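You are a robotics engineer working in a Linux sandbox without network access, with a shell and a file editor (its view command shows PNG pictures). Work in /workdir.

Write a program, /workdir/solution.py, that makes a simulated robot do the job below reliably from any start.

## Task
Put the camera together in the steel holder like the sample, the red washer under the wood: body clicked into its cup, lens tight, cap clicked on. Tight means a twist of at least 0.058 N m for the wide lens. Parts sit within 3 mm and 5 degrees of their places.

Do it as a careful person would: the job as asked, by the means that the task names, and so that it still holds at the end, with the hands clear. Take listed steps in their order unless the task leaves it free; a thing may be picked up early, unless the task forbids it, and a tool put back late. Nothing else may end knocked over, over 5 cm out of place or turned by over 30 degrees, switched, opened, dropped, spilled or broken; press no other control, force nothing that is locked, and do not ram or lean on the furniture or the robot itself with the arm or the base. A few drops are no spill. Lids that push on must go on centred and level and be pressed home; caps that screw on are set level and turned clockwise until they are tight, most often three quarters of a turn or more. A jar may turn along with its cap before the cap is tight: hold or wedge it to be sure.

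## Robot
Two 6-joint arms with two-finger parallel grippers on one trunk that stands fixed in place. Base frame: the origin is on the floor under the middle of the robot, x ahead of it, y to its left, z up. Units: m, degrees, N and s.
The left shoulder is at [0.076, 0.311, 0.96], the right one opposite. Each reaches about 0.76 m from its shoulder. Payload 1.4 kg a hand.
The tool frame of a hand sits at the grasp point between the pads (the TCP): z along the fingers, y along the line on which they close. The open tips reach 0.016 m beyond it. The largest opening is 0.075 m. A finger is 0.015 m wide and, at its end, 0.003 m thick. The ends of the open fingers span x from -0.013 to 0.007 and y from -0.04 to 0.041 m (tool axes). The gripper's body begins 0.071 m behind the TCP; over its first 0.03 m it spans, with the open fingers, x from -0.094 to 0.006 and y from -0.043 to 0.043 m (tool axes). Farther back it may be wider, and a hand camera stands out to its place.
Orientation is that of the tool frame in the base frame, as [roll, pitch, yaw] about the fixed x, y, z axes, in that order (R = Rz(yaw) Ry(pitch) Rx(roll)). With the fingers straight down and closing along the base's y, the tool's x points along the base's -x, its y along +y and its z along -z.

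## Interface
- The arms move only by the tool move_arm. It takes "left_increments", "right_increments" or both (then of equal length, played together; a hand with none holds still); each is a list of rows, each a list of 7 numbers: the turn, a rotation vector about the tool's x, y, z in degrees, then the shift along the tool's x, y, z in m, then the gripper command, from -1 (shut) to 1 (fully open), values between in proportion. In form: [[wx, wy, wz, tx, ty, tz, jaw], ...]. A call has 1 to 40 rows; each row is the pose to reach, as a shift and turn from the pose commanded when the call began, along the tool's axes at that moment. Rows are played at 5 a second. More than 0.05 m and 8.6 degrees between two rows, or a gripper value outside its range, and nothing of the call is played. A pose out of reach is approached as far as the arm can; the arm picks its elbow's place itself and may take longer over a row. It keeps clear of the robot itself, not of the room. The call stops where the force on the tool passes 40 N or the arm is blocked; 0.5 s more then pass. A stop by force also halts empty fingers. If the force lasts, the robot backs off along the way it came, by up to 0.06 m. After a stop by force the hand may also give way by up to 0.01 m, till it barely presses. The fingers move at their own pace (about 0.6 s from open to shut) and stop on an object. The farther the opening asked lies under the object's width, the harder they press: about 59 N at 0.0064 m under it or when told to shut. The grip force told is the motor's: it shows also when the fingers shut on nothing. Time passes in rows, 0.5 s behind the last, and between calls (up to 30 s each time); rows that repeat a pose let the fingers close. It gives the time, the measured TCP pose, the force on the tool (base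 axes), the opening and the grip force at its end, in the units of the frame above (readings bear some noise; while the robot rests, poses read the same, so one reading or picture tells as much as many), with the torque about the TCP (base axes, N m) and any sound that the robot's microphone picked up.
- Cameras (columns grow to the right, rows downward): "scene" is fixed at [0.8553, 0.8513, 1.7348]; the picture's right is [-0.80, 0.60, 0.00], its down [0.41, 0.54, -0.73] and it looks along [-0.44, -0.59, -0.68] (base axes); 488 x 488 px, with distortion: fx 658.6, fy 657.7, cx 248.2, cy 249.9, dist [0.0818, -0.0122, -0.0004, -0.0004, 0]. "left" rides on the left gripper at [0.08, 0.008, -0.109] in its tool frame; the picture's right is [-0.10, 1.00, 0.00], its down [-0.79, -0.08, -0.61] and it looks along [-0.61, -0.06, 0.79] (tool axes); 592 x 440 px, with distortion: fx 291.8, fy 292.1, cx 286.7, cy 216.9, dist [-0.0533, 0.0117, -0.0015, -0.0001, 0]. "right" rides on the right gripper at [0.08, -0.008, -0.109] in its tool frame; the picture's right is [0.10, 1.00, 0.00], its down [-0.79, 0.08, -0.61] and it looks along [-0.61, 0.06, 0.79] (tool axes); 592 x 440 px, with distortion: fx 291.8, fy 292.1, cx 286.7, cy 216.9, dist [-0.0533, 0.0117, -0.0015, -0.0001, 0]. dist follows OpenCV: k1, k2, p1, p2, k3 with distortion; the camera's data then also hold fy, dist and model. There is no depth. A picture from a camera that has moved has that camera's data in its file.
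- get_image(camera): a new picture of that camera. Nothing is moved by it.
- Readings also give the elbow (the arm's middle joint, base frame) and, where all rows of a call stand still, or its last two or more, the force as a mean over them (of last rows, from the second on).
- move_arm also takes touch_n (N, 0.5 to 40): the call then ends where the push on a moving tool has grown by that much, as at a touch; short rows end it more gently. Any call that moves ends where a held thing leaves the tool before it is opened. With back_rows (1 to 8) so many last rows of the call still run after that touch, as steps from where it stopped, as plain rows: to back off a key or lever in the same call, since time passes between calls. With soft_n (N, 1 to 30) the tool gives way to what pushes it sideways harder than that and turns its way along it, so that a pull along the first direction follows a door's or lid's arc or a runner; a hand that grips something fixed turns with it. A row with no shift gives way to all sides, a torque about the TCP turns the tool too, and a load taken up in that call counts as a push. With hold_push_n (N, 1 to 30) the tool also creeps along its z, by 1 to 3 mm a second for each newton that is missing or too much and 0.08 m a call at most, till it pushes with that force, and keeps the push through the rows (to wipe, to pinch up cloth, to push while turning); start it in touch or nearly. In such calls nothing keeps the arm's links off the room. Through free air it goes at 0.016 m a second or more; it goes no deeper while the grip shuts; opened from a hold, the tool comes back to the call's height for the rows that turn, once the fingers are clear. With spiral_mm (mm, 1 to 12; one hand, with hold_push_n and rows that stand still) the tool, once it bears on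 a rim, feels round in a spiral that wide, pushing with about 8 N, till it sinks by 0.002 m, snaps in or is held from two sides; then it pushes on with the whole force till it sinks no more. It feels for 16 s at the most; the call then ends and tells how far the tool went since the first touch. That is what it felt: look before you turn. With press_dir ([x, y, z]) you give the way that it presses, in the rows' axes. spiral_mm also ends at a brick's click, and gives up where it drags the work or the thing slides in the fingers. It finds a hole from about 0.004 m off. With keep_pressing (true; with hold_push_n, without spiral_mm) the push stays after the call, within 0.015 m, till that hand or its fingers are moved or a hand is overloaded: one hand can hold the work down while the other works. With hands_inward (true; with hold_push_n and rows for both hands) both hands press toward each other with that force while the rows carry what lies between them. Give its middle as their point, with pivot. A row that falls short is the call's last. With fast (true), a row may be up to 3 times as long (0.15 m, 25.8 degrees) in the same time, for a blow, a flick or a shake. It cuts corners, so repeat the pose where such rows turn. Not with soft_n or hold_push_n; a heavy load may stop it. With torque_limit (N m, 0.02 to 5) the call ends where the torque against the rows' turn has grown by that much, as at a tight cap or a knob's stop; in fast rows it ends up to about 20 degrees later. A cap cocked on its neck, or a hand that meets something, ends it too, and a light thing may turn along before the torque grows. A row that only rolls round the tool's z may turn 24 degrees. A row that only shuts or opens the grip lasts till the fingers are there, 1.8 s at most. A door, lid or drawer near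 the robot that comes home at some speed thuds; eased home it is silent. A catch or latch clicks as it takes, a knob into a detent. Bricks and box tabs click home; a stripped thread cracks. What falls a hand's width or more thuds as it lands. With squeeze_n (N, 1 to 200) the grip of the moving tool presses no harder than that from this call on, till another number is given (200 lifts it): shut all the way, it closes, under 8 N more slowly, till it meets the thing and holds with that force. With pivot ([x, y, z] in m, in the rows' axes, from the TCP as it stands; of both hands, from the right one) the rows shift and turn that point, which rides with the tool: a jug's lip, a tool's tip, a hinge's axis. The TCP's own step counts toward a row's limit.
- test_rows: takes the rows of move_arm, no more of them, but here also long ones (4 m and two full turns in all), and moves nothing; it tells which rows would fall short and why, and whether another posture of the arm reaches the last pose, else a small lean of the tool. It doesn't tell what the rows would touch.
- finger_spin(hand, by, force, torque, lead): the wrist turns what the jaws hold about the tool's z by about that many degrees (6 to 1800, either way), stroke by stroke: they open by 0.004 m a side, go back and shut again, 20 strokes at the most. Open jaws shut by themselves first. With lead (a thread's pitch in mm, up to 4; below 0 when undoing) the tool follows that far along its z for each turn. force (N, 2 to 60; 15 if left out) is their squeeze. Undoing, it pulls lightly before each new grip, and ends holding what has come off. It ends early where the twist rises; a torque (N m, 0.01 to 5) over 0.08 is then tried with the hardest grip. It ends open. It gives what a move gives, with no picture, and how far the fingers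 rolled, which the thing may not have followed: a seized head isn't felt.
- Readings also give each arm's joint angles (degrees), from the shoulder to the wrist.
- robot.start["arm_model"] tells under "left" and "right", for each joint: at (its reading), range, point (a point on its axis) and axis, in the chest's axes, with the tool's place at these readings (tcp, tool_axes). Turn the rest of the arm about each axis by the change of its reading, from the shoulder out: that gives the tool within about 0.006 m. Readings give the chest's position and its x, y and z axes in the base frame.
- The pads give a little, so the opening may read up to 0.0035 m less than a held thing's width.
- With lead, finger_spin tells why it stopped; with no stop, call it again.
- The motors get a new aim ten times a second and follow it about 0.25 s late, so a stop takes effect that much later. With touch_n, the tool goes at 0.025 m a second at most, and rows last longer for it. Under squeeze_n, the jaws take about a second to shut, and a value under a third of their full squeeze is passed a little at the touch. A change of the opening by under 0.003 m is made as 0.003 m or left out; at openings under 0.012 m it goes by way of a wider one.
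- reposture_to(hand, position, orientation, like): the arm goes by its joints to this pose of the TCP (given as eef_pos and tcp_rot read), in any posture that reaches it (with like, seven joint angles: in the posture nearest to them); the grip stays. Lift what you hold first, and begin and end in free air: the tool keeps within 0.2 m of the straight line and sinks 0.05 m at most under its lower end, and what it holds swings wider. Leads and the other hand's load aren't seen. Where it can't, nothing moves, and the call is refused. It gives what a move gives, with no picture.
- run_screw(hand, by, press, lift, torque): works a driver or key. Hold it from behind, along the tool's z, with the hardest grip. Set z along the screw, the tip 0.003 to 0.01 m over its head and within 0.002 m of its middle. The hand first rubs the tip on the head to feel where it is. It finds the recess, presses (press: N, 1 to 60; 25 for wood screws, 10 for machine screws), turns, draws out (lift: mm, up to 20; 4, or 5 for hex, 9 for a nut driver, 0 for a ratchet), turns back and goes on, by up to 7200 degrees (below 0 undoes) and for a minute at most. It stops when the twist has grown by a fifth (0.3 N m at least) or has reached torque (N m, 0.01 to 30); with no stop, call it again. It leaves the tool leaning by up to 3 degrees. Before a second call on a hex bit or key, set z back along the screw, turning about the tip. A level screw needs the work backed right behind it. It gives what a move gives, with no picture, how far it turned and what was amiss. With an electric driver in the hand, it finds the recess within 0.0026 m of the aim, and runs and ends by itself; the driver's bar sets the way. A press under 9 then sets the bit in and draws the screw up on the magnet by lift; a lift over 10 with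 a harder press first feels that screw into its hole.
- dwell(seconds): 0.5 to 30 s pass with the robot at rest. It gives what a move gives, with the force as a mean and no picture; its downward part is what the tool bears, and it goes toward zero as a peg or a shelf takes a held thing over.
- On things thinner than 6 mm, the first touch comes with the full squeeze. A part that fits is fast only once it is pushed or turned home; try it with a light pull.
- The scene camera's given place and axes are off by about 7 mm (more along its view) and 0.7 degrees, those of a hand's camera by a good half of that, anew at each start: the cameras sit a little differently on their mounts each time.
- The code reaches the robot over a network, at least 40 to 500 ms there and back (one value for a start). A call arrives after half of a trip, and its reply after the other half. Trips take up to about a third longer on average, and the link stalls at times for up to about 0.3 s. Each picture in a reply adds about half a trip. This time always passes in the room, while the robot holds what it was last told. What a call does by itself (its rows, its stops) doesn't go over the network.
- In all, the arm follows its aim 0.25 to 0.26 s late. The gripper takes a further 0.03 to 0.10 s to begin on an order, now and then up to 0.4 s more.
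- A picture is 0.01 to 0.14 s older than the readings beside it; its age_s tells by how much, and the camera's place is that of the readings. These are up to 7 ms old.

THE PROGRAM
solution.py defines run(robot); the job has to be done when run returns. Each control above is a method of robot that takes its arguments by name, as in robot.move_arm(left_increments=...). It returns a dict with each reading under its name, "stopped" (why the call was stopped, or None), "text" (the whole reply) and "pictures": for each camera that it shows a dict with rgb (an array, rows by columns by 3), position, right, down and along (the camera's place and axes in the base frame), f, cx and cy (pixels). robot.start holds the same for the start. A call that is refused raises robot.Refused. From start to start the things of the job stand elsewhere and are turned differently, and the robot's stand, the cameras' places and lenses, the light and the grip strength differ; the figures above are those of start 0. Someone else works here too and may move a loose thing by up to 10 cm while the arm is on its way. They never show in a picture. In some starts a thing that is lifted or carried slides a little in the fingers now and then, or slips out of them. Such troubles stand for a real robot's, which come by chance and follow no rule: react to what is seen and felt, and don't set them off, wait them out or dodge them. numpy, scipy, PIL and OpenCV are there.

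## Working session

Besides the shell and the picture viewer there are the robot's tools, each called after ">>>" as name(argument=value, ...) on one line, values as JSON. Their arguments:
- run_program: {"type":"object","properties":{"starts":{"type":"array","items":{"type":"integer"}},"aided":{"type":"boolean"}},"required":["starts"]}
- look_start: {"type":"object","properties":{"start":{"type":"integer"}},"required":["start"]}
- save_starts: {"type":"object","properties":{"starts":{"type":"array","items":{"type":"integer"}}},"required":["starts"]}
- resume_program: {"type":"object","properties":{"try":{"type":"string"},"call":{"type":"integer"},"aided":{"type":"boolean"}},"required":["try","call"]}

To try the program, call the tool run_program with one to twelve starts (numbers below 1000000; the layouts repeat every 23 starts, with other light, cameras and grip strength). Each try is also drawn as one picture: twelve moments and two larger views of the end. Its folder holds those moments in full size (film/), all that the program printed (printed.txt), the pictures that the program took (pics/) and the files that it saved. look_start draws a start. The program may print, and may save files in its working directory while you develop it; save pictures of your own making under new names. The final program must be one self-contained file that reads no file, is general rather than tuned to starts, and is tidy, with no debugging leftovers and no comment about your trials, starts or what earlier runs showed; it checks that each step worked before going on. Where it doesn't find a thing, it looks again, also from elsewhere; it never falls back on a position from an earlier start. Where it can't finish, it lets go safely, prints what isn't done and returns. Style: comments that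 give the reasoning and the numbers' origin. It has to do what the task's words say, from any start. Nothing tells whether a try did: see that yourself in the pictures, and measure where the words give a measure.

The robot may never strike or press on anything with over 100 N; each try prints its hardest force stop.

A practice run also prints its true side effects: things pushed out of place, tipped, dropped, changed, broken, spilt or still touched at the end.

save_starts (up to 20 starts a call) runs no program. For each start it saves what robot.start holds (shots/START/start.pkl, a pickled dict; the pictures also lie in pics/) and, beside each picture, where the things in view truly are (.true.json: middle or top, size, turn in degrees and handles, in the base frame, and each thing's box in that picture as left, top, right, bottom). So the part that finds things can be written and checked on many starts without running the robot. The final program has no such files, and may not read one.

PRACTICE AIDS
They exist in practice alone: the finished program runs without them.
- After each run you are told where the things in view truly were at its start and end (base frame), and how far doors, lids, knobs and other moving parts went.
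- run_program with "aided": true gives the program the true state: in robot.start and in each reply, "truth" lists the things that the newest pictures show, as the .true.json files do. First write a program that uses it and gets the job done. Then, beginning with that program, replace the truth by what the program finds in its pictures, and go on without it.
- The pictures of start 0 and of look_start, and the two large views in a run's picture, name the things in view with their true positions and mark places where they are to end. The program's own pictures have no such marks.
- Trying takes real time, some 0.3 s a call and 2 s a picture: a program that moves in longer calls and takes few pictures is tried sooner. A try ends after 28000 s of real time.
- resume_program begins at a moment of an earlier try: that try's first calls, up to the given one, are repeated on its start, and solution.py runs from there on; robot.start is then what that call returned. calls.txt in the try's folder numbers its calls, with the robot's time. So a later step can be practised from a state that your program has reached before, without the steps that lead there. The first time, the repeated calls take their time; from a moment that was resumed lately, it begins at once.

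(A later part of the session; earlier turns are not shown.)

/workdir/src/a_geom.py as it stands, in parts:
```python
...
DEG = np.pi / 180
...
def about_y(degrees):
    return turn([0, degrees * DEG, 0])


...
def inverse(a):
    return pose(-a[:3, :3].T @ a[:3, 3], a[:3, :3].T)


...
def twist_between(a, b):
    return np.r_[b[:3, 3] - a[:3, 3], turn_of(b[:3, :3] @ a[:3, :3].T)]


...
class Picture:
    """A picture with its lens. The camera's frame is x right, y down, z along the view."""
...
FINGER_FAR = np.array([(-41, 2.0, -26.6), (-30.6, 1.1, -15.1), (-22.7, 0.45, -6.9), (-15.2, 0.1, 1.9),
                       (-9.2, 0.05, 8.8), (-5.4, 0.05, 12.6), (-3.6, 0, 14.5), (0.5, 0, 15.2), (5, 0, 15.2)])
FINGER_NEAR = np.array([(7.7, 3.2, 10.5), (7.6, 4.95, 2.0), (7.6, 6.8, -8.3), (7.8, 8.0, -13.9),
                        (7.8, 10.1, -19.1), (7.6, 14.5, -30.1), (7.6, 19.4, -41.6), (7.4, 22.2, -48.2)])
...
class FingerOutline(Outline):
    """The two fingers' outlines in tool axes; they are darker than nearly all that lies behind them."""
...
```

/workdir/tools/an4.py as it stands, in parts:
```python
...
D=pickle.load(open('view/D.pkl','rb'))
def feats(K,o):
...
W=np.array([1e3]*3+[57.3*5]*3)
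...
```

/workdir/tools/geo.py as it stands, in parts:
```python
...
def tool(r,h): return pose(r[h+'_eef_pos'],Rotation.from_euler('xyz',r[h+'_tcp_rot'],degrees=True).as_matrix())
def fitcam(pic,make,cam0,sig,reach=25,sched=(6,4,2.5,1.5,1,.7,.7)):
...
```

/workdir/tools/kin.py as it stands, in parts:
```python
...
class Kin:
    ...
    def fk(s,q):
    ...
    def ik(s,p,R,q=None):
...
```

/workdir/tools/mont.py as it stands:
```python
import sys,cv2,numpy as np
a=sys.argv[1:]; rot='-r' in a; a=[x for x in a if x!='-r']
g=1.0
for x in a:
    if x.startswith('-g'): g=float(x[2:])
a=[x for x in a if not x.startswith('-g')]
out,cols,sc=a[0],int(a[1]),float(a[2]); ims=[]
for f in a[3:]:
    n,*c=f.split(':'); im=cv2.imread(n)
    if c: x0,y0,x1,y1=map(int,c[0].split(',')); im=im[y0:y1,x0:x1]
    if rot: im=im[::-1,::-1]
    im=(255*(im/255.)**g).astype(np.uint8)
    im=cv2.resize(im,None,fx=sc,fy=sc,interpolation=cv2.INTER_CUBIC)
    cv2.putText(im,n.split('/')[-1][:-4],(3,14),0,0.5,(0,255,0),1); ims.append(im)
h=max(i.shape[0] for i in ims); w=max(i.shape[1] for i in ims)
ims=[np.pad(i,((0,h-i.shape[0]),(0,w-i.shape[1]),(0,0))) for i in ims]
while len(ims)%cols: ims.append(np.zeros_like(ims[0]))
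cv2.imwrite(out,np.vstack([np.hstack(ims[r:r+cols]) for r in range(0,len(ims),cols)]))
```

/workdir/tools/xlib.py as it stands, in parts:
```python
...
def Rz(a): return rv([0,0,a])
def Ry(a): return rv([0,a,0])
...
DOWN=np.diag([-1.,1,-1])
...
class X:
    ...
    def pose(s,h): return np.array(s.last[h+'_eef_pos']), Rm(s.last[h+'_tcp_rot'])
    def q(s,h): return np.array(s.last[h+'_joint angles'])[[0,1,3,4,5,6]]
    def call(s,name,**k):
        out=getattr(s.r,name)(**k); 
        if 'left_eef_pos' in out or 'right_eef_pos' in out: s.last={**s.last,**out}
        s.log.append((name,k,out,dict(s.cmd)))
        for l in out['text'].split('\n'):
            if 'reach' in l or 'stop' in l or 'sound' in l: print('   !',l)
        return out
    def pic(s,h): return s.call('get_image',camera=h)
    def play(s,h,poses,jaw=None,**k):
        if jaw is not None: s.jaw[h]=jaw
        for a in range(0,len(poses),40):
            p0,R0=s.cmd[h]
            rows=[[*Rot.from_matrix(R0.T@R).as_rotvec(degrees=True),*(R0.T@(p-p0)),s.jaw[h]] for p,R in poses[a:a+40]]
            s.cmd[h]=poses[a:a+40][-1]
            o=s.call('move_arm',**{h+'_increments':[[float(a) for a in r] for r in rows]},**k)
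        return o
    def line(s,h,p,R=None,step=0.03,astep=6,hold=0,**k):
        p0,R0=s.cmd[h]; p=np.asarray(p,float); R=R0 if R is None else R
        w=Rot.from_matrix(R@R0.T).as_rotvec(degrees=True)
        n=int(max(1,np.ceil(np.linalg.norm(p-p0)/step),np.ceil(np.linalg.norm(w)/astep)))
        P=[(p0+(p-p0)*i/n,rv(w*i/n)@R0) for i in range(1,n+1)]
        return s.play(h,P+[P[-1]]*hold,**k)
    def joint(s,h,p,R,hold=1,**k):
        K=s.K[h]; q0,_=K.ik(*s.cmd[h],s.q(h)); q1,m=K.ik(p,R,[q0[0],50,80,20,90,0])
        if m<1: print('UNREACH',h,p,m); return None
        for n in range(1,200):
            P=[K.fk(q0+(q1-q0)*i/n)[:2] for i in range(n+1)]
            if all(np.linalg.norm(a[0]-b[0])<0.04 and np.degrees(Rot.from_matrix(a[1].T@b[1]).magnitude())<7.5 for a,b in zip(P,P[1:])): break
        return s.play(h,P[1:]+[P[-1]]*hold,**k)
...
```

```bash
cd /workdir; cat tools/an1.py; python3 - <<'EOF'
import sys; sys.path.insert(0,'tools')
from geo import *
from kin import Kin
st,log=pickle.load(open('runs/007_start5/log.pkl','rb'))
h='left';K=Kin(st,h); prev=None
for name,kw,out,cmd in log:
    if name!='move_arm' or h+'_increments' not in kw: continue
    qj=np.array(out[h+'_joint angles'])[K.u]; T=tool(out,h); q,_=K.ik(T[:3,3],T[:3,:3],qj); qc,_=K.ik(*cmd[h],q)
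    if prev is not None: print(len(kw[h+'_increments']),qc-prev[0],q-prev[1],qc-q,qj-q)
    prev=qc,q
EOF
```

```text
import sys; sys.path.insert(0,'tools')
from xlib import *
np.set_printoptions(precision=2,suppress=True,linewidth=200,floatmode='fixed',sign=' ')
st,log=pickle.load(open(sys.argv[1]+'/log.pkl','rb'))
h=sys.argv[2]; K=Kin(st,h); q0=None
for i,(n,a,o,c) in enumerate(log):
    if n=='get_image' or i<2: continue
    qr=np.array(o[h+'_joint angles'])[[0,1,3,4,5,6]]
    q,_=K.ik(np.array(o[h+'_eef_pos']),Rm(o[h+'_tcp_rot']),qr); qc,_=K.ik(*c[h],qr)
    if q0 is None: q0=qc; print(q,qr)
    J=K.fk(q)[2]; tau=J.T@np.r_[o[h+'_wrist_force'],o[h+'_wrist_torque']]
    print(i,'cmd',(qc-q0)[1].round(2),'q',q-q0,'e',qc-q,'tau',tau)
5 [ -2.45  12.5  -10.8   -1.73  -1.73  -1.73] [ -2.02  12.04 -10.    -2.27  -1.24  -1.15] [-0.21  1.13 -1.21  0.28 -0.4  -0.19] [-0.02  0.08 -0.11  0.13 -0.01 -0.01]
2 [ 0.3   0.25 -0.3   0.5   0.5   0.5 ] [ 0.13  0.48 -0.69  0.31  0.13  0.23] [-0.03  0.9  -0.82  0.47 -0.03  0.07] [-0.05 -0.   -0.03  0.03 -0.05 -0.04]
2 [ 0.3   0.25 -0.3   0.5   0.5   0.5 ] [ 0.1   0.2  -0.36  0.56 -0.06  0.15] [ 0.17  0.94 -0.76  0.42  0.54  0.43] [ 0.05 -0.01  0.03 -0.03  0.02  0.01]
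2 [ 0.3   0.25 -0.3   0.5   0.5   0.5 ] [ 0.21  0.52 -0.68  0.68  0.85  0.59] [ 0.26  0.67 -0.38  0.24  0.18  0.34] [ 0.04 -0.03  0.12 -0.1   0.06  0.02]
2 [ 0.3   0.25 -0.3   0.5   0.5   0.5 ] [ 0.16  0.02 -0.03  0.32  0.15  0.48] [ 0.4   0.9  -0.65  0.42  0.53  0.36] [-0.02 -0.05  0.15 -0.12  0.02 -0.06]
2 [ 0.3   0.25 -0.3   0.5   0.5   0.5 ] [ 0.43  0.31 -0.28  0.4   0.61  0.25] [ 0.28  0.84 -0.67  0.52  0.42  0.61] [ 0.06  0.05 -0.07 -0.02  0.   -0.01]
2 [ 0.3   0.25 -0.3   0.5   0.5   0.5 ] [ 0.28  0.22 -0.39  0.59  0.45  0.51] [ 0.3   0.87 -0.58  0.43  0.47  0.6 ] [-0.02  0.03 -0.09  0.09  0.06 -0.02]
2 [ 0.3   0.25 -0.3   0.5   0.5   0.5 ] [ 0.41  0.19 -0.11  0.48  0.96  0.77] [ 0.18  0.94 -0.77  0.45  0.01  0.32] [-0.04  0.04 -0.08  0.01 -0.    0.01]
2 [ 0.3   0.25 -0.3   0.5   0.5   0.5 ] [ 0.15  0.26 -0.33  0.48  0.11  0.5 ] [ 0.33  0.93 -0.75  0.47  0.4   0.32] [ 0.01  0.08 -0.05  0.03 -0.02  0.01]
2 [-0.3  -0.25  0.3  -0.5  -0.5  -0.5 ] [-0.1   0.09 -0.22 -0.28 -0.14 -0.1 ] [ 0.13  0.59 -0.23  0.25  0.04 -0.08] [ 0.01 -0.01 -0.03  0.01  0.02  0.  ]
2 [-0.3  -0.25  0.3  -0.5  -0.5  -0.5 ] [-0.21  0.02  0.08 -0.32 -0.26 -0.31] [ 0.03  0.33 -0.01  0.07 -0.2  -0.27] [ 0.02 -0.02 -0.01  0.02 -0.02  0.01]
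2 [-0.3  -0.25  0.3  -0.5  -0.5  -0.5 ] [-0.1  -0.04  0.07 -0.06 -0.41 -0.44] [-0.16  0.12  0.22 -0.38 -0.29 -0.33] [ 0.02  0.02  0.01 -0.02 -0.01 -0.04]
2 [-0.3  -0.25  0.3  -0.5  -0.5  -0.5 ] [-0.17 -0.03  0.03 -0.41 -0.1  -0.36] [-0.29 -0.1   0.48 -0.46 -0.69 -0.47] [-0.01  0.05 -0.02 -0.01 -0.11 -0.08]
2 [-0.3  -0.25  0.3  -0.5  -0.5  -0.5 ] [-0.35 -0.06  0.39 -0.56 -0.65 -0.92] [-0.25 -0.29  0.39 -0.4  -0.55 -0.05] [ 0.03  0.11 -0.11 -0.05 -0.06  0.04]
2 [-0.3  -0.25  0.3  -0.5  -0.5  -0.5 ] [-0.3   0.06  0.04 -0.32 -0.7  -0.22] [-0.25 -0.6   0.66 -0.59 -0.35 -0.33] [ 0.03 -0.05  0.05 -0.03  0.04  0.06]
2 [-0.3  -0.25  0.3  -0.5  -0.5  -0.5 ] [-0.13 -0.06  0.43 -0.68 -0.13 -0.46] [-0.42 -0.79  0.53 -0.41 -0.72 -0.36] [-0.03  0.01 -0.07  0.04 -0.03  0.02]
2 [-0.3  -0.25  0.3  -0.5  -0.5  -0.5 ] [-0.49 -0.02  0.17 -0.36 -0.73 -0.35] [-0.23 -1.02  0.66 -0.55 -0.48 -0.51] [-0.05  0.03 -0.04  0.01  0.1  -0.02]
2 [-0.3  -0.25  0.3  -0.5  -0.5  -0.5 ] [-0.41 -0.06  0.36 -0.41 -0.7  -0.73] [-0.12 -1.21  0.6  -0.64 -0.28 -0.28] [ 0.06 -0.01 -0.    0.02  0.    0.  ]
2 [-0.3  -0.25  0.3  -0.5  -0.5  -0.5 ] [-0.26 -0.32  0.39 -0.47 -0.45 -0.26] [-0.16 -1.15  0.51 -0.66 -0.33 -0.53] [ 0.02  0.    0.01 -0.01 -0.05 -0.04]
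2 [-0.3  -0.25  0.3  -0.5  -0.5  -0.5 ] [-0.29 -0.28  0.37 -0.68 -0.6  -0.7 ] [-0.17 -1.12  0.44 -0.48 -0.22 -0.33] [ 0.01 -0.02  0.04 -0.02  0.06  0.06]
2 [-0.3  -0.25  0.3  -0.5  -0.5  -0.5 ] [-0.23 -0.15  0.28 -0.63 -0.36 -0.43] [-0.24 -1.22  0.46 -0.35 -0.37 -0.4 ] [-0.06  0.03  0.06 -0.1  -0.08 -0.01]
2 [-0.3  -0.25  0.3  -0.5  -0.5  -0.5 ] [-0.2  -0.19  0.08 -0.19 -0.08 -0.55] [-0.34 -1.28  0.68 -0.67 -0.78 -0.35] [-0.06  0.02 -0.02 -0.11 -0.1  -0.06]
2 [-0.3  -0.25  0.3  -0.5  -0.5  -0.5 ] [-0.38 -0.4   0.57 -0.84 -0.84 -0.37] [-0.26 -1.13  0.41 -0.32 -0.44 -0.47] [ 0.02  0.02 -0.09  0.13 -0.06 -0.09]
2 [-0.3  -0.25  0.3  -0.5  -0.5  -0.5 ] [-0.14  0.03 -0.11 -0.02 -0.14 -0.5 ] [-0.42 -1.41  0.82 -0.8  -0.8  -0.47] [-0.04 -0.01  0.02 -0.05 -0.01  0.02]
2 [-0.3  -0.25  0.3  -0.5  -0.5  -0.5 ] [-0.56 -0.36  0.27 -0.57 -0.92 -0.42] [-0.15 -1.3   0.85 -0.74 -0.37 -0.55] [ 0.03  0.05 -0.05  0.02  0.01  0.03]
2 [ 0.3   0.25 -0.3   0.5   0.5   0.5 ] [ 0.16  0.04  0.35 -0.2   0.23  0.1 ] [-0.02 -1.09  0.2  -0.04 -0.1  -0.15] [-0.04  0.01  0.1  -0.08 -0.02 -0.07]
2 [ 0.3   0.25 -0.3   0.5   0.5   0.5 ] [ 0.13 -0.05  0.12  0.32  0.19  0.14] [ 0.15 -0.8  -0.22  0.15  0.2   0.21] [ 0.03  0.05 -0.02  0.   -0.01 -0.01]
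2 [ 0.3   0.25 -0.3   0.5   0.5   0.5 ] [ 0.14  0.01  0.08 -0.11  0.45  0.23] [ 0.31 -0.56 -0.6   0.76  0.25  0.47] [-0.01  0.04 -0.1   0.12  0.04 -0.04]
2 [ 0.3   0.25 -0.3   0.5   0.5   0.5 ] [ 0.34  0.06 -0.18  0.7   0.49  0.41] [ 0.26 -0.37 -0.72  0.56  0.26  0.56] [-0.05 -0.02  0.08 -0.08 -0.05 -0.05]
2 [ 0.3   0.25 -0.3   0.5   0.5   0.5 ] [ 0.21 -0.05 -0.15  0.59  0.31  0.76] [ 0.35 -0.08 -0.87  0.47  0.45  0.3 ] [ 0.03  0.02  0.03  0.03  0.03 -0.01]
2 [ 0.3   0.25 -0.3   0.5   0.5   0.5 ] [ 0.33  0.01 -0.5   0.57  0.48  0.36] [ 0.33  0.16 -0.67  0.4   0.47  0.44] [ 0.01  0.01 -0.08  0.06 -0.05  0.02]
2 [ 0.3   0.25 -0.3   0.5   0.5   0.5 ] [ 0.22  0.06 -0.64  0.88  0.39  0.57] [ 0.41  0.35 -0.33  0.02  0.58  0.37] [-0.01 -0.05  0.07 -0.12 -0.04 -0.04]
2 [ 0.3   0.25 -0.3   0.5   0.5   0.5 ] [ 0.46  0.01 -0.17  0.25  0.74  0.53] [ 0.25  0.59 -0.46  0.27  0.34  0.34] [ 0.04  0.04 -0.06  0.03 -0.08  0.03]
2 [ 0.3   0.25 -0.3   0.5   0.5   0.5 ] [ 0.31  0.23 -0.33  0.7   0.66  0.36] [ 0.25  0.61 -0.43  0.07  0.18  0.48] [ 0.03  0.01 -0.04  0.02  0.07 -0.03]
2 [ 0.3   0.25 -0.3   0.5   0.5   0.5 ] [ 0.25  0.02 -0.06  0.05  0.36  0.46] [ 0.3   0.84 -0.67  0.52  0.33  0.52] [-0.02 -0.01 -0.07 -0.02  0.01  0.01]
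2 [ 0.3   0.25 -0.3   0.5   0.5   0.5 ] [ 0.35  0.34 -0.33  0.61  0.78  0.62] [ 0.25  0.75 -0.64  0.41  0.04  0.4 ] [ 0.03 -0.05  0.06 -0.03 -0.07 -0.01]
2 [ 0.3   0.25 -0.3   0.5   0.5   0.5 ] [ 0.26  0.28 -0.52  0.55  0.05  0.49] [ 0.28  0.72 -0.42  0.36  0.49  0.42] [-0.04  0.08 -0.02  0.02 -0.03  0.  ]
2 [ 0.3   0.25 -0.3   0.5   0.5   0.5 ] [ 0.2   0.27 -0.36  0.62  0.66  0.53] [ 0.38  0.71 -0.36  0.24  0.33  0.39] [-0.04  0.01  0.04 -0.    0.01 -0.02]
2 [ 0.3   0.25 -0.3   0.5   0.5   0.5 ] [ 0.39  0.31 -0.34  0.56  0.51  0.38] [ 0.29  0.65 -0.32  0.19  0.31  0.51] [ 0.07  0.1  -0.12  0.04 -0.01 -0.  ]
2 [ 0.3   0.25 -0.3   0.5   0.5   0.5 ] [ 0.29  0.28 -0.51  0.77  0.54  0.53] [ 0.3   0.62 -0.1  -0.08  0.27  0.47] [-0.02  0.02 -0.11  0.07 -0.05 -0.04]
2 [ 0.3   0.25 -0.3   0.5   0.5   0.5 ] [ 0.27  0.17 -0.02  0.19  0.6   0.59] [ 0.33  0.7  -0.38  0.22  0.17  0.38] [ 0.01  0.05 -0.09  0.08 -0.04 -0.03]
27 [-2.2  -1.14  2.81 -3.82 -4.31 -3.42] [-1.89 -0.23  2.43 -3.47 -3.92 -3.06] [ 0.01 -0.21 -0.   -0.13 -0.21  0.02] [-0.01 -0.02  0.08 -0.05 -0.03  0.02]
27 [-0.53  0.02 -2.41 -0.97 -1.11 -2.21] [-0.51  0.18 -2.34 -1.32 -1.27 -2.05] [-0.   -0.37 -0.07  0.22 -0.05 -0.14] [ 0.01  0.    0.03 -0.03  0.04 -0.03]
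27 [ 0.08 -2.78  2.2   0.53  1.09  0.95] [ 0.02 -3.21  2.19  0.6   0.96  0.91] [ 0.05  0.06 -0.07  0.15  0.08 -0.1 ] [-0.01  0.01  0.03 -0.13  0.08 -0.03]
27 [ 0.46  2.73 -1.04  0.3   1.89  2.26] [ 0.55  3.12 -0.79  0.21  2.28  2.09] [-0.04 -0.33 -0.31  0.24 -0.31  0.08] [ 0.04 -0.01  0.02 -0.04  0.1   0.08]
```

```bash
cd /workdir; cat > /tmp/body.py <<'EOF'
def body(x,robot):
    np.set_printoptions(precision=3,suppress=True,linewidth=200)
    L,Rr='left','right'
    x.joint(Rr,np.array([0.25,-0.4,0.98]),Rz(-20)@DOWN)
    x.joint(L,np.array([0.50,0.16,0.92]),Rz(0)@Ry(-45)@DOWN,hold=2)
    x.joint(Rr,np.array([0.42,-0.07,1.0]),Rz(80)@Ry(-45)@DOWN,hold=2); x.pic(Rr)
    x.joint(Rr,np.array([0.40,-0.05,1.03]),Rz(85)@Ry(-60)@DOWN,hold=2); x.pic(Rr)
    x.joint(L,np.array([0.45,0.14,0.94]),Rz(-65)@Ry(-45)@DOWN,hold=2); x.pic(Rr)
    x.joint(Rr,np.array([0.25,-0.4,0.98]),Rz(-20)@DOWN)
    # press on table
    P=np.array([0.52,0.42,0.80]); R=Rz(15)@Ry(-35)@DOWN
    x.joint(L,P+[0,0,.12],R); x.line(L,P,jaw=-1,hold=3)
    for z in (.78,.77,.76,.75,.74,.73,.72,.71,.70,.69,.68,.66,.64,.62,.60):
        o=x.line(L,[P[0],P[1],z],hold=3); print(z,x.pose(L)[0],o['left_mean force'] if 'left_mean force' in o else None,o['stopped'])
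        if o['stopped']: break
    print(o['text'])
    for i in range(2):
        o=x.play(L,[x.cmd[L]]*2); print('still',x.pose(L)[0],o['left_wrist_force'])
    o=x.line(L,x.cmd[L][0]+[0,0,.1],hold=2); print('up .1',x.cmd[L][0],x.pose(L)[0],o['left_tcp_rot'])
    p=P+[0.03,0.02,.12]; R=Rz(15)@Ry(-80)@DOWN
    o=x.call('reposture_to',hand=L,position=p.tolist(),orientation=Rot.from_matrix(R).as_euler('xyz',degrees=True).tolist()); x.cmd[L]=(p,R)
    print(p,x.pose(L)[0],o['time_s'])
    p=np.array([0.64,0.45,0.88]); x.joint(L,p,R,hold=2)
    for z in np.arange(.87,.79,-.005):
        o=x.line(L,[p[0],p[1],z],hold=2); pp,RR=x.pose(L); print(round(z,3),pp,pp+RR@[.08,.008,-.109],o['left_mean force'],o['stopped'])
        if o['stopped']: break
    x.pic('scene'); x.pic(L)
    x.line(L,p+[0,0,.04])
EOF
cat tools/xlib.py /tmp/body.py > solution.py
```

```text
(no output)
```

>>> run_program(starts=[3], aided=true)

```text
start 3: the program ran to its end; ended at 80 s after 43 calls; force stops 1, the hardest at 41 N; side effects: none; picture: runs/010_start3/film.png
truly, at the start (base frame, m): grooved cup middle [0.383, -0.033, 0.776], turned 8.0 degrees; red washer middle [0.44, 0.215, 0.767], turned -90.0 degrees; door piece middle [0.433, -0.14, 0.775], turned -90.0 degrees; brass plate middle [0.535, 0.22, 0.767], turned -90.0 degrees; camera body middle [0.526, 0.296, 0.772], turned -119.0 degrees; wide lens middle [0.379, 0.154, 0.766], turned 98.0 degrees; lens cap middle [0.466, 0.03, 0.764], turned -160.0 degrees; camera sample middle [0.543, -0.18, 0.788], turned -90.0 degrees; white kit board middle [0.495, 0.01, 0.766], turned -90.0 degrees; camera holder middle [0.555, 0.01, 0.795], turned -90.0 degrees
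truly, at the end (base frame, m): grooved cup middle [0.383, -0.033, 0.776], turned 8.0 degrees; door piece middle [0.433, -0.14, 0.775], turned -90.0 degrees; lens cap middle [0.466, 0.03, 0.764], turned -160.0 degrees; scroll wheel middle [0.644, 0.431, 0.764], turned to -0.0 degrees (shut 0.0, open 360.0); right mouse button middle [0.657, 0.432, 0.763], turned to -0.0 degrees (shut 0.0, open 2.0); left mouse button middle [0.637, 0.419, 0.763], turned to -0.0 degrees (shut 0.0, open 2.0); computer mouse middle [0.662, 0.4, 0.762], turned 120.0 degrees; space key middle [0.705, 0.5, 0.759], slid to -0.0 (shut 0.0, open 0.002); letter n key middle [0.73, 0.491, 0.759], slid to -0.0 (shut 0.0, open 0.002); letter b key middle [0.722, 0.509, 0.759], slid to -0.0 (shut 0.0, open 0.002); letter m key middle [0.738, 0.474, 0.759], slid to -0.0 (shut 0.0, open 0.002); letter v key middle [0.714, 0.526, 0.759], slid to -0.0 (shut 0.0, open 0.002); left alt key middle [0.679, 0.554, 0.759], slid to -0.0 (shut 0.0, open 0.002); letter c key middle [0.706, 0.543, 0.759], slid to -0.0 (shut 0.0, open 0.002); letter h key middle [0.743, 0.508, 0.759], slid to -0.0 (shut 0.0, open 0.002); letter j key middle [0.751, 0.491, 0.759], slid to -0.0 (shut 0.0, open 0.002)
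truly, parts that move: left mouse button turns from 0 (shut) to 2 (open) degrees: -0 at the start, -0 to -0 on the way, -0 at the end; right mouse button turns from 0 (shut) to 2 (open) degrees: -0 at the start, -0 to -0 on the way, -0 at the end; right arrow key slides from 0 (shut) to 2 (open) mm: -0 at the start, -0 to -0 on the way, -0 at the end; left arrow key slides from 0 (shut) to 2 (open) mm: -0 at the start, -0 to -0 on the way, -0 at the end; camera antenna turns from 0 (shut) to 90 (open) degrees: 1.3 at the start, 1.3 to 1.3 on the way, 1.3 at the end; focus ring turns from 0 (shut) to 120 (open) degrees: 60 at the start, 60 to 60 on the way, 60 at the end; down arrow key slides from 0 (shut) to 2 (open) mm: -0 at the start, -0 to -0 on the way, -0 at the end; space key slides from 0 (shut) to 2 (open) mm: -0 at the start, -0 to -0 on the way, -0 at the end
0, 0.0], [0.0, 1.0, 0.0], [0.0, 0.0, 1.0]]
stops so far: 1, the hardest at 41 N
stopped in row 3 (left hand): the force on the tool passed its limit at 41 N (the readings are from after the stop); the commanded pose is now the measured one
   ! stops so far: 1, the hardest at 41 N
still [0.526 0.42  0.769] [0.2, 0.6, 2.4]
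   ! stops so far: 1, the hardest at 41 N
still [0.525 0.42  0.769] [1.1, 0.2, 1.9]
   ! stops so far: 1, the hardest at 41 N
up .1 [0.52 0.42 0.81] [0.519 0.418 0.852] [-180.0, 34.5, -165.5]
   ! stops so far: 1, the hardest at 41 N
[0.55 0.44 0.92] [0.552 0.439 0.915] 49.4
   ! stops so far: 1, the hardest at 41 N
   ! stops so far: 1, the hardest at 41 N
0.87 [0.636 0.451 0.87 ] [0.516 0.428 0.812] [-4.22, -0.54, 1.82] None
   ! stops so far: 1, the hardest at 41 N
0.865 [0.637 0.451 0.867] [0.517 0.428 0.808] [-3.74, -0.71, 2.19] None
   ! stops so far: 1, the hardest at 41 N
0.86 [0.637 0.451 0.861] [0.517 0.427 0.802] [-3.7, -0.67, 2.41] None
   ! stops so far: 1, the hardest at 41 N
0.855 [0.637 0.451 0.856] [0.518 0.428 0.798] [-2.83, -0.05, 2.32] None
   ! stops so far: 1, the hardest at 41 N
0.85 [0.637 0.451 0.851] [0.517 0.427 0.793] [-4.19, -0.58, 2.68] None
   ! stops so far: 1, the hardest at 41 N
0.845 [0.637 0.451 0.846] [0.517 0.427 0.788] [-3.77, -0.74, 2.59] None
   ! stops so far: 1, the hardest at 41 N
0.84 [0.637 0.45  0.841] [0.517 0.427 0.782] [-3.9, -0.34, 2.53] None
   ! stops so far: 1, the hardest at 41 N
0.835 [0.638 0.451 0.837] [0.518 0.427 0.778] [-3.37, -0.16, 2.42] None
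   ! stops so far: 1, the hardest at 41 N
0.83 [0.637 0.451 0.831] [0.518 0.427 0.772] [-3.91, -0.34, 2.45] None
   ! stops so far: 1, the hardest at 41 N
0.825 [0.639 0.451 0.829] [0.519 0.428 0.77 ] [-4.4, -0.89, 3.29] None
   ! stops so far: 1, the hardest at 41 N
0.82 [0.64  0.451 0.83 ] [0.521 0.428 0.77 ] [-5.77, -0.7, 6.0] None
   ! stops so far: 1, the hardest at 41 N
0.815 [0.642 0.452 0.831] [0.524 0.429 0.77 ] [-6.94, -1.53, 8.33] None
   ! stops so far: 1, the hardest at 41 N
0.81 [0.643 0.452 0.832] [0.525 0.429 0.77 ] [-8.96, -1.99, 11.28] None
   ! stops so far: 1, the hardest at 41 N
0.805 [0.645 0.452 0.834] [0.527 0.429 0.77 ] [-10.19, -2.41, 13.51] None
   ! stops so far: 1, the hardest at 41 N
0.8 [0.647 0.453 0.836] [0.531 0.43  0.77 ] [-11.78, -2.72, 15.95] None
   ! stops so far: 1, the hardest at 41 N
0.795 [0.65  0.454 0.837] [0.534 0.431 0.769] [-11.84, -2.5, 18.03] None
   ! stops so far: 1, the hardest at 41 N
```

```bash
cd /workdir; head -14 runs/010_start3/printed.txt; python3 - <<'EOF'
import sys; sys.path.insert(0,'tools')
from geo import *
from kin import Kin
st,log=pickle.load(open('runs/010_start3/log.pkl','rb'))
h='left';K=Kin(st,h); prev=None
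for i,(name,kw,out,cmd) in enumerate(log):
    if name!='move_arm' or h+'_increments' not in kw: continue
    qj=np.array(out[h+'_joint angles'])[K.u]; T=tool(out,h); q,_=K.ik(T[:3,3],T[:3,:3],qj); qc,_=K.ik(*cmd[h],q)
    J=K.fk(q)[2]; F=np.r_[out.get(h+'_mean force',out[h+'_wrist_force']),out[h+'_wrist_torque']]
    print(i,cmd[h][0][2].round(3),q.round(1),qc-q,F,-J.T@F)
EOF
ls runs/010_start3/pics; P=runs/010_start3/pics; python3 tools/mont.py view/a.png 2 1.6 -r -g0.6 $(ls $P/*right.png | tail -3) $(ls $P/*scene.png | tail -1)
```

```text
0.78 [0.521 0.42  0.786] [-0.42, -0.56, 2.2] None
0.77 [0.522 0.42  0.777] [-0.33, 0.15, 1.89] None
0.76 [0.524 0.42  0.768] [-0.21, 0.05, 2.17] None
0.75 [0.524 0.421 0.767] [-3.91, -1.1, 8.69] None
0.74 [0.524 0.421 0.766] [-7.99, -2.07, 14.61] None
0.73 [0.524 0.421 0.765] [-13.7, -3.44, 21.26] None
0.72 [0.524 0.421 0.764] [-17.95, -4.8, 27.34] None
   ! stops so far: 1, the hardest at 41 N
   ! stopped in row 3 (left hand): the force on the tool passed its limit at 41 N (the readings are from after the stop); the commanded pose is now the measured one
0.71 [0.522 0.42  0.767] [-21.59, -6.35, 33.36] stopped in row 3 (left hand): the force on the tool passed its limit at 41 N (the readings are from after the stop); the commanded pose is now the measured one
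time_s: 42.9
left_eef_pos: [0.5224, 0.4196, 0.7673]
left_tcp_rot: [180.0, 35.0, -165.5]
left_wrist_force: [-0.2, 1.1, 2.6]
1 0.92 [ 21.3  15.7 107.8  12.9 104.7  15. ] [ 0.26  0.64  0.59 -0.57  0.41  0.63] [-0.14  0.04  1.65 -0.01  0.05 -0.05] [-0.05  0.68  0.53  0.15  0.02  0.03]
6 0.94 [ 13.3  13.9 106.3  28.9  56.6 -41.6] [-0.25 -0.67 -0.82  0.74 -0.49 -0.55] [ 0.9  -1.09 -2.11  0.01 -0.01  0.04] [-0.24 -0.79 -0.37  0.06 -0.06 -0.  ]
9 0.92 [-14.4  23.5  93.8  27.7  90.   -0.1] [-0.21  0.74 -0.84  0.11  0.24  0.48] [-7.6  -2.2  -1.4   0.   -0.07 -0.04] [-0.16 -0.87 -2.64 -1.83  0.08  0.01]
10 0.8 [-14.5  34.4 105.6   4.3  90.1   0.1] [-0.09  0.98  0.08 -0.36  0.18  0.25] [ 0.79 -0.12  2.05  0.01  0.07 -0.03] [-0.18  0.98  0.84  0.31  0.05  0.03]
11 0.78 [-14.6  37.4 106.4   0.9  90.    0. ] [ 0.    0.73  0.19 -0.62  0.23  0.33] [-0.42 -0.56  2.2  -0.01  0.08 -0.03] [-0.24  0.83  0.36  0.03  0.08  0.01]
12 0.77 [-14.6  38.8 106.6  -0.9  90.    0. ] [-0.01  0.81  0.24 -0.55  0.23  0.32] [-0.33  0.15  1.89 -0.02  0.06 -0.07] [0.04 0.75 0.38 0.07 0.01 0.06]
13 0.76 [-14.5  40.3 106.7  -2.8  90.    0. ] [-0.03  0.82  0.41 -0.43  0.21  0.3 ] [-0.21  0.05  2.17 -0.03  0.06 -0.05] [-0.    0.89  0.49  0.12  0.02  0.04]
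14 0.75 [-14.6  40.5 106.7  -3.   90.    0. ] [ 0.01  2.17  0.55 -1.92  0.24  0.34] [-3.91 -1.1   8.69 -0.07  0.15 -0.04] [-0.08  3.04  0.74 -0.15  0.06  0.01]
15 0.74 [-14.6  40.6 106.7  -3.1  90.   -0. ] [ 0.03  3.66  0.57 -3.43  0.25  0.35] [-7.99 -2.07 14.61 -0.03  0.17 -0.02] [-0.02  4.94  0.77 -0.46 -0.    0.02]
16 0.73 [-14.6  40.7 106.7  -3.3  90.    0. ] [-0.01  5.14  0.58 -4.92  0.23  0.32] [-13.7   -3.44  21.26  -0.06   0.11  -0.07] [-0.01  6.89  0.41 -1.01  0.05  0.04]
17 0.72 [-14.6  40.9 106.7  -3.4  90.    0. ] [ 0.01  6.69  0.46 -6.35  0.23  0.33] [-17.95  -4.8   27.34   0.     0.1   -0.04] [-0.1   8.83  0.4  -1.33  0.02  0.04]
18 0.71 [-14.5  40.4 106.3  -1.6  90.   -0. ] [-0.06  8.89  0.72 -9.61  0.25  0.36] [-21.59  -6.35  33.36   0.02   0.08   0.02] [-0.33 10.86  0.63 -1.67  0.08 -0.03]
19 0.71 [-14.5  40.4 106.2  -2.4  90.   -0. ] [-0.06  8.86  0.79 -8.86  0.26  0.36] [-0.52  0.3   2.24 -0.04  0.08 -0.05] [ 0.15  0.86  0.39  0.05 -0.03  0.05]
20 0.71 [-14.5  40.4 106.2  -2.4  90.   -0. ] [-0.07  8.85  0.75 -8.8   0.25  0.36] [ 0.    0.14  1.89 -0.01  0.08  0.01] [ 0.08  0.8   0.48  0.13 -0.04  0.  ]
21 0.81 [-14.4  29.3 101.6  14.6  90.1   0.1] [-0.16  4.82  3.51 -8.83  0.19  0.27] [-0.49 -0.2  -2.58  0.05 -0.06 -0.02] [-0.05 -1.16 -0.94 -0.3  -0.    0.03]
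23 0.88 [-14.6  42.4 109.5 -52.4  90.3  -0.2] [ 0.27  0.86 -1.06  0.8   0.35  0.26] [-4.24 -0.61  1.48  0.01 -0.05 -0.03] [ 0.26  0.58 -0.51  0.04 -0.05  0.02]
24 0.87 [-14.6  44.1 109.2 -52.5  90.3  -0.2] [ 0.28  0.8  -0.77 -0.73  0.35  0.27] [-4.22 -0.54  1.82  0.    0.04 -0.09] [ 0.24  0.63 -0.51  0.01 -0.01  0.05]
25 0.865 [-14.6  44.9 108.9 -53.3  90.3  -0.1] [ 0.25  0.86 -0.56 -0.8   0.33  0.26] [-3.74 -0.71  2.19  0.    0.05 -0.05] [ 0.11  0.86 -0.26  0.12  0.    0.03]
26 0.86 [-14.5  45.8 108.8 -54.   90.5  -0.1] [ 0.17  0.76 -0.51 -0.84  0.15  0.25] [-3.7  -0.67  2.41  0.    0.04 -0.07] [ 0.1   0.98 -0.17  0.18  0.01  0.04]
27 0.855 [-14.5  46.6 108.7 -54.7  90.5  -0.1] [ 0.19  0.8  -0.43 -0.96  0.17  0.25] [-2.83 -0.05  2.32  0.02  0.05 -0.04] [ 0.36  1.01  0.07  0.24 -0.08  0.07]
28 0.85 [-14.5  47.3 108.7 -55.3  90.5  -0.1] [ 0.14  0.93 -0.57 -1.07  0.12  0.24] [-4.19 -0.58  2.68  0.01  0.04 -0.03] [ 0.27  1.05 -0.22  0.21 -0.06  0.05]
29 0.845 [-14.5  48.3 108.6 -56.3  90.4  -0.1] [ 0.17  0.85 -0.56 -0.88  0.25  0.26] [-3.77 -0.74  2.59  0.    0.06 -0.06] [ 0.08  1.   -0.18  0.2   0.01  0.04]
30 0.84 [-14.5  49.2 108.5 -57.   90.4  -0.1] [ 0.15  0.84 -0.6  -0.94  0.23  0.26] [-3.9  -0.34  2.53 -0.02  0.05 -0.04] [ 0.35  0.94 -0.23  0.18 -0.07  0.03]
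31 0.835 [-14.5  50.  108.2 -57.7  90.4  -0.2] [ 0.17  0.86 -0.51 -0.96  0.25  0.26] [-3.37 -0.16  2.42  0.01  0.04 -0.03] [ 0.39  0.95 -0.1   0.23 -0.09  0.06]
32 0.83 [-14.5  51.  108.  -58.4  90.4  -0.1] [ 0.15  0.76 -0.5  -0.96  0.23  0.26] [-3.91 -0.34  2.45  0.02  0.03 -0.03] [ 0.36  0.89 -0.26  0.19 -0.09  0.06]
33 0.825 [-14.5  51.7 107.8 -59.2  90.4  -0.1] [ 0.15  1.02 -0.41 -0.8   0.22  0.25] [-4.4  -0.89  3.29 -0.02  0.12 -0.07] [ 0.08  1.2  -0.22  0.25  0.02  0.04]
34 0.82 [-14.4  51.9 107.6 -59.7  90.6  -0.1] [ 0.1   1.71 -0.47 -1.03  0.08  0.24] [-5.77 -0.7   6.   -0.13  0.54 -0.1 ] [ 0.37  2.17 -0.01  0.33 -0.04  0.07]
35 0.815 [-14.5  52.3 107.1 -60.2  90.4  -0.1] [ 0.16  2.22 -0.2  -1.21  0.24  0.26] [-6.94 -1.53  8.33 -0.26  0.99 -0.09] [0.07 2.91 0.02 0.31 0.04 0.03]
36 0.81 [-14.5  52.5 107.  -60.8  90.4  -0.1] [ 0.17  2.93 -0.36 -1.27  0.25  0.25] [-8.96 -1.99 11.28 -0.43  1.66 -0.15] [ 0.05  3.69 -0.15  0.16  0.08  0.05]
37 0.805 [-14.4  52.8 106.7 -61.6  90.6  -0.1] [ 0.09  3.53 -0.41 -1.12  0.07  0.23] [-10.19  -2.41  13.51  -0.56   2.03  -0.18] [-0.04  4.46 -0.05  0.22  0.13  0.03]
38 0.8 [-14.4  53.4 106.1 -62.4  90.6  -0.1] [ 0.1   3.9  -0.08 -0.92  0.08  0.22] [-11.78  -2.72  15.95  -0.59   2.28  -0.12] [0.08 5.5  0.22 0.47 0.05 0.06]
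39 0.795 [-14.5  53.9 105.7 -63.4  90.4  -0.1] [ 0.14  4.34 -0.   -0.54  0.23  0.21] [-11.84  -2.5   18.03  -0.75   2.78  -0.15] [0.19 6.26 0.53 0.5  0.04 0.04]
42 0.92 [-14.3  38.  108.  -44.7  90.7  -0.1] [-0.03 -0.84 -0.45 -0.   -0.04  0.18] [-1.2   0.1  -3.5   0.04 -0.1  -0.09] [ 0.15 -1.97 -1.64 -0.79  0.02  0.05]
000_left.json
000_left.png
000_right.json
000_right.png
000_scene.json
000_scene.png
005_right.json
005_right.png
008_right.json
008_right.png
010_right.json
010_right.png
053_scene.json
053_scene.png
054_left.json
054_left.png
```

View /workdir/view/a.png

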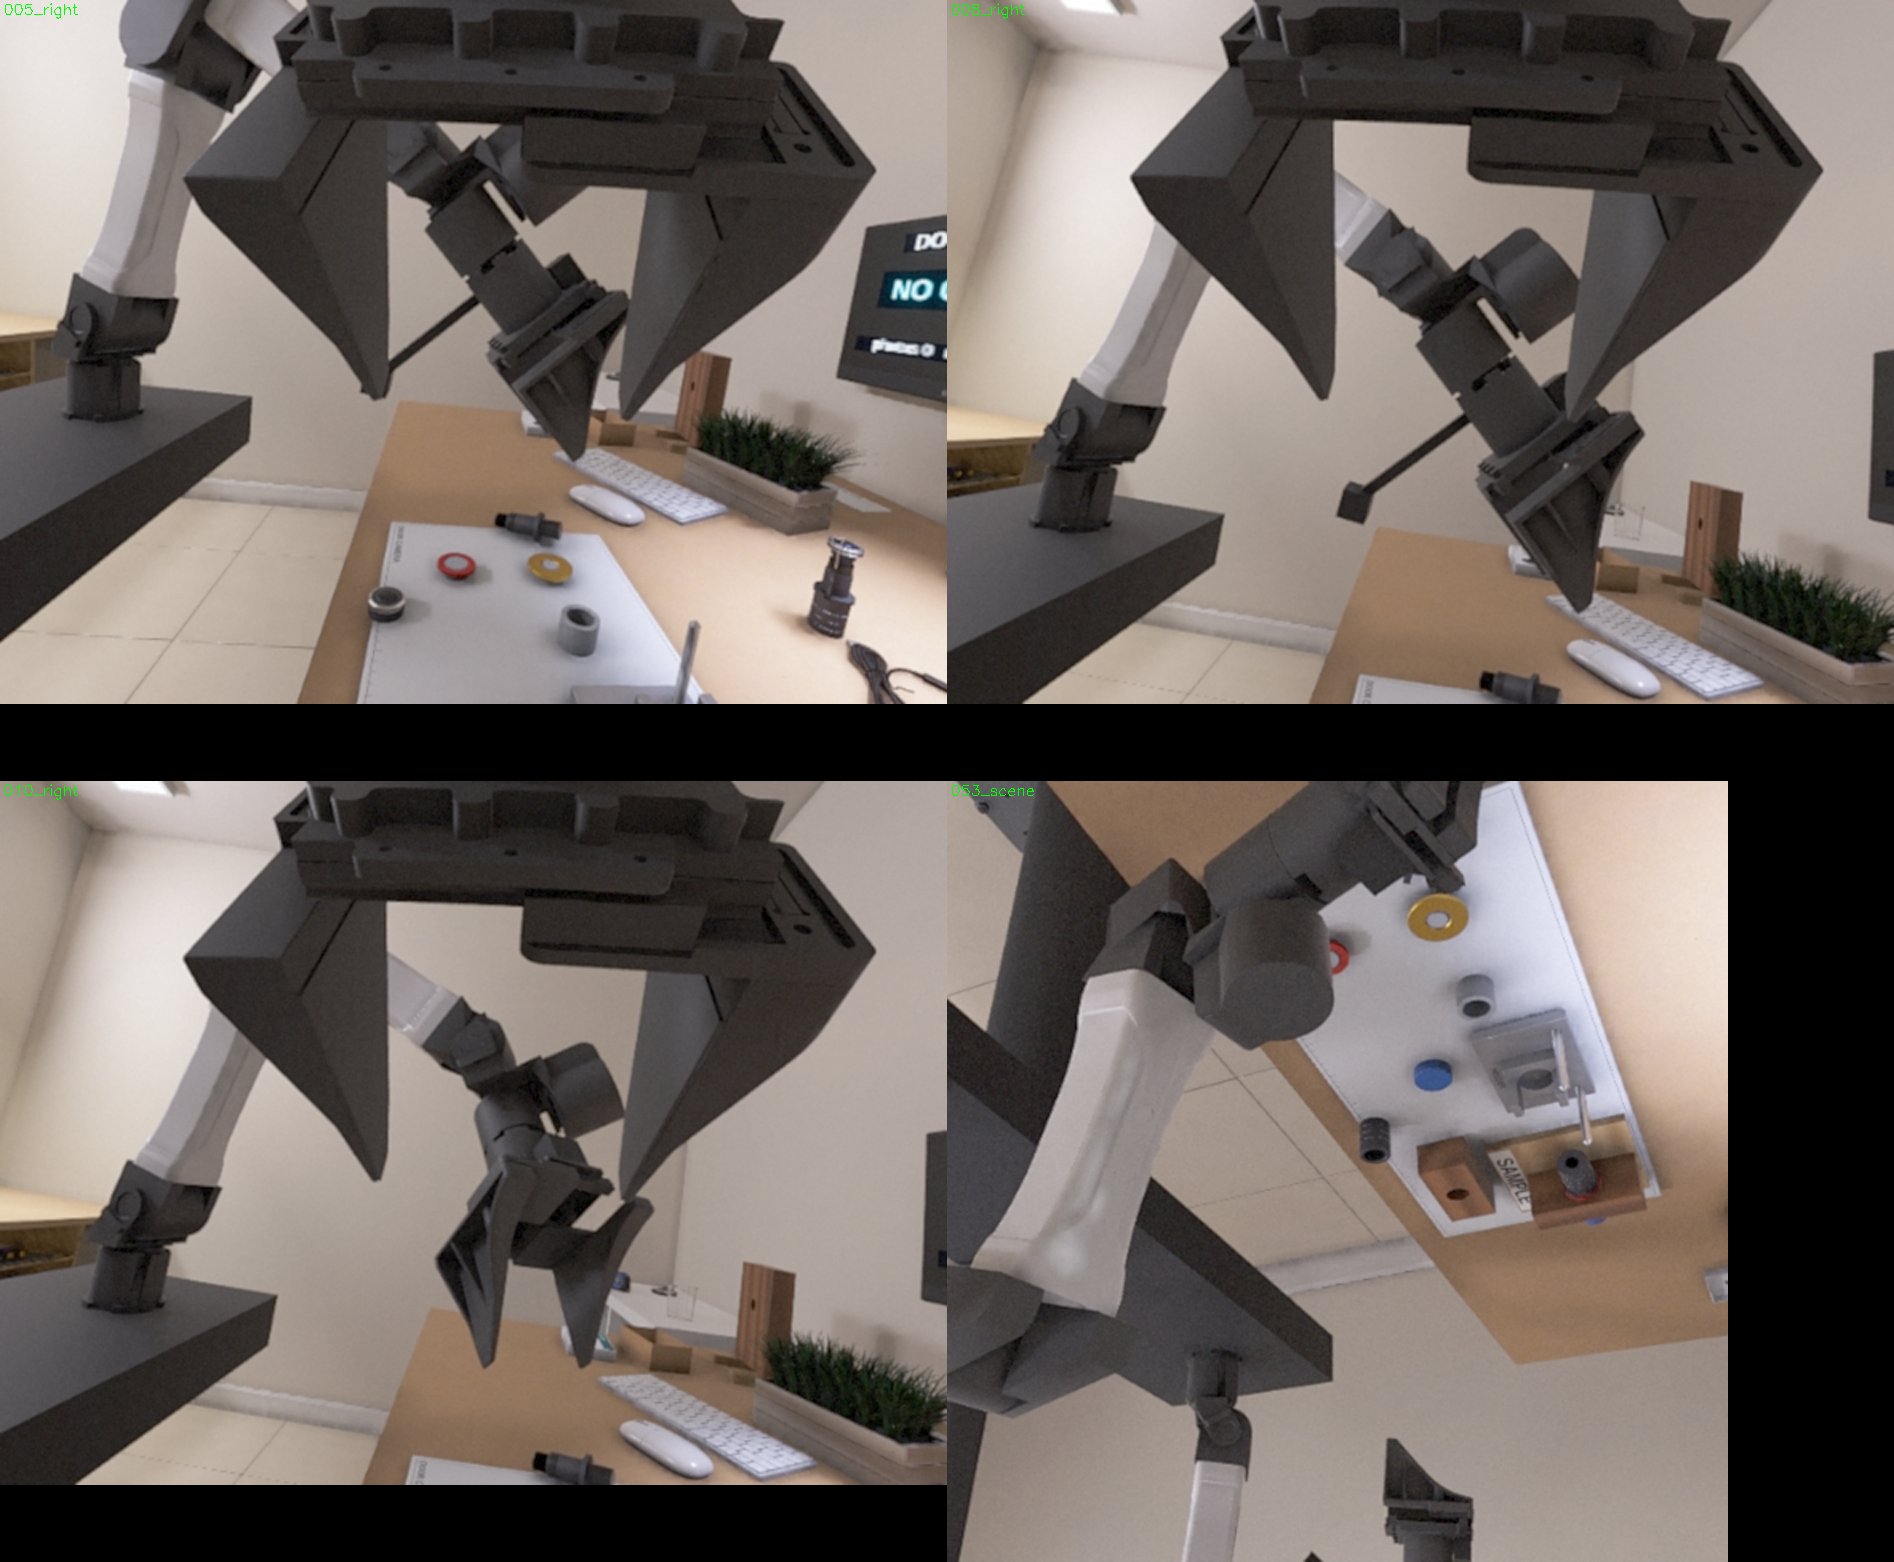

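```bash
cd /workdir
cat >> tools/an5.py <<'EOF'
print()
names=['off','base']
for key,d in D.items():
    out=[o for o in d['out'] if not(key==(5,'left') and o['i'] in (5,15))]
    Fs=[feats(d['K'],o) for o in out]
    A=np.vstack([np.hstack([F[n] for n in names])*W[:,None] for F in Fs])
    b=np.concatenate([(twist_between(o['Tr'],o['Tt'])-F['toolr']@[0,-.36,0]-F['tool']@[-1.5,0,0]-F['grav']@[0,0,.5])*W for o,F in zip(out,Fs)]); w=np.ones(len(b))
    for it in range(5):
        x=np.linalg.solve((A.T*w)@A+np.diag(1/np.array([.5,1,1,4,3,3,15,15,15])**2),(A.T*w)@b); r=b-A@x; w=1/(1+(r/2.5)**2)
    F=feats(d['K'],dict(q=d['K'].q0))
    print(key,d['K'].q0.round(0),x,(np.hstack([F[n] for n in names])@x+F['grav']@[0,0,.5])[:3]*1000)
EOF
python3 tools/an5.py | tail -12
```

```text
(5, 'left') [-35.   5.  99.  76.  91. -36.] [-0.17 -0.31 -0.93  5.92 -0.6  -1.04 18.28  2.05 -9.65] [  1.39 -10.42  -1.26]
(5, 'right') [29. 13. 89. 77. 90. 29.] [ 0.11 -0.47  0.21  1.45  0.34  1.8   6.55 -1.06 -4.56] [ 0.01 -3.85 -2.35]
(1, 'left') [-31.   6.  99.  76.  91. -31.] [-0.08  0.21 -0.03  1.46 -0.21  0.15  5.76  1.59 -3.07] [ 0.44 -1.98 -2.89]
(1, 'right') [28. 10. 94. 76. 89. 28.] [ 0.67  0.07  0.08  1.56  3.93  0.6   6.51  6.06 -0.43] [ 3.59 -4.19 -1.48]
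(2, 'left') [-37.   5. 100.  75.  90. -36.] [-0.46 -0.33  0.07  1.81 -1.54 -1.37  7.86  0.24 -3.98] [ 2.32 -5.79 -2.44]
(2, 'right') [42. 13. 90. 77. 90. 42.] [ 0.52 -0.6   0.82  2.39  1.13 -0.32 12.56 -0.65 -2.36] [  2.31 -10.99  -1.83]
(3, 'left') [-37.   6.  88.  86.  91. -36.] [-0.14 -0.47  0.59 -0.33  0.41  1.67  1.43 -1.06 -1.71] [-1.03 -1.89 -1.92]
(3, 'right') [30. 14. 89. 78. 90. 30.] [ -0.31  -0.59   0.52  -3.99   0.37  -1.21 -16.28   3.06   0.37] [-2.75  6.92 -1.74]
(4, 'left') [-33.   5. 100.  76.  91. -33.] [-0.05  0.2  -1.32  1.87  1.3  -0.36  0.95 -2.94 -7.21] [-3.42 -0.79 -1.23]
(4, 'right') [33. 19. 81. 79. 90. 33.] [ 0.2   0.74 -0.89  1.41  1.17 -1.87  2.47  3.11 -0.15] [ 1.51 -1.67 -0.34]
(6, 'left') [-35.   5. 100.  75.  90. -35.] [-0.22 -0.24  0.18 -0.95  0.1   1.25 -3.36 -1.   -1.88] [-2.    0.59 -2.03]
(6, 'right') [28. 11. 86. 83. 89. 28.] [-0.44 -0.41  0.59  1.11 -0.9   3.68  6.74 -2.07 -2.6 ] [-0.03 -2.35 -1.73]
```

```bash
cd /workdir; cat > tools/fing2.py <<'EOF'
# re-express the finger outline so that the mean mount error over many starts is zero
from geo import *
import a_geom
E={'left':[],'right':[]}
for i in range(23):
    st=pickle.load(open(f'shots/{i}/start.pkl','rb')); P=st.get('pictures',st)
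    for h in E:
        pic=Picture(P[h]); m0=inverse(tool(st,h))@pic.read
        sc,m,o,tw,rms=fitcam(pic,lambda m:FingerOutline(pic,m,st[h+'_width']),m0,[.004]*3+[.4*DEG]*3,25)
        if sc>.7: E[h].append(np.r_[twist_between(m0,m),twist_between(np.eye(4),m0@inverse(m))])
        if i==0: print(m0)
for h in E:
    e=np.array(E[h])*([1e3]*3+[57.3]*3+[1e3]*3+[57.3]*3); print(h,len(e),e.mean(0),e.std(0))
EOF
python3 tools/fing2.py
```

```text
[[-0.1  -0.79 -0.61  0.08]
 [ 1.   -0.08 -0.06  0.01]
 [-0.   -0.61  0.79 -0.11]
 [ 0.    0.    0.    1.  ]]
[[ 0.1  -0.79 -0.61  0.08]
 [ 1.    0.08  0.06 -0.01]
 [ 0.   -0.61  0.79 -0.11]
 [ 0.    0.    0.    1.  ]]
left 23 [ 1.19 -0.62 -1.92 -0.09  0.31 -0.19 -1.76  0.17  1.46  0.09 -0.31  0.19] [4.45 2.23 4.34 0.2  0.21 0.18 4.44 2.34 4.33 0.2  0.21 0.18]
right 22 [ 0.09  1.15 -0.02 -0.    0.36  0.   -0.76 -1.15 -0.48  0.   -0.36 -0.  ] [3.31 2.56 4.16 0.16 0.27 0.19 3.23 2.61 4.25 0.16 0.27 0.19]
```

```bash
cd /workdir; python3 - <<'EOF'
import sys; sys.path.insert(0,'tools')
from geo import *
R=about_y(-.34)
for A in (FINGER_FAR,FINGER_NEAR): print([tuple(float(round(v,2)) for v in p) for p in A@R.T+[-1.4,0,.4]])
EOF
P=runs/008_start11/pics; python3 tools/mont.py view/a.png 3 5 -r -g0.6 $P/059_left.png:210,10,330,120 $P/064_left.png:230,30,370,160 $P/069_left.png:220,0,350,125 $P/074_left.png:230,20,370,170  $P/089_left.png:210,20,330,120 $P/119_right.png:170,50,290,170
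```

```text
[(-42.24, 2.0, -26.44), (-31.91, 1.1, -14.88), (-24.06, 0.45, -6.63), (-16.61, 0.1, 2.21), (-10.65, 0.05, 9.15), (-6.87, 0.05, 12.97), (-5.09, 0.0, 14.88), (-0.99, 0.0, 15.6), (3.51, 0.0, 15.63)]
[(6.24, 3.2, 10.95), (6.19, 4.95, 2.45), (6.25, 6.8, -7.85), (6.48, 8.0, -13.45), (6.51, 10.1, -18.65), (6.38, 14.5, -29.65), (6.45, 19.4, -41.15), (6.29, 22.2, -47.76)]
```

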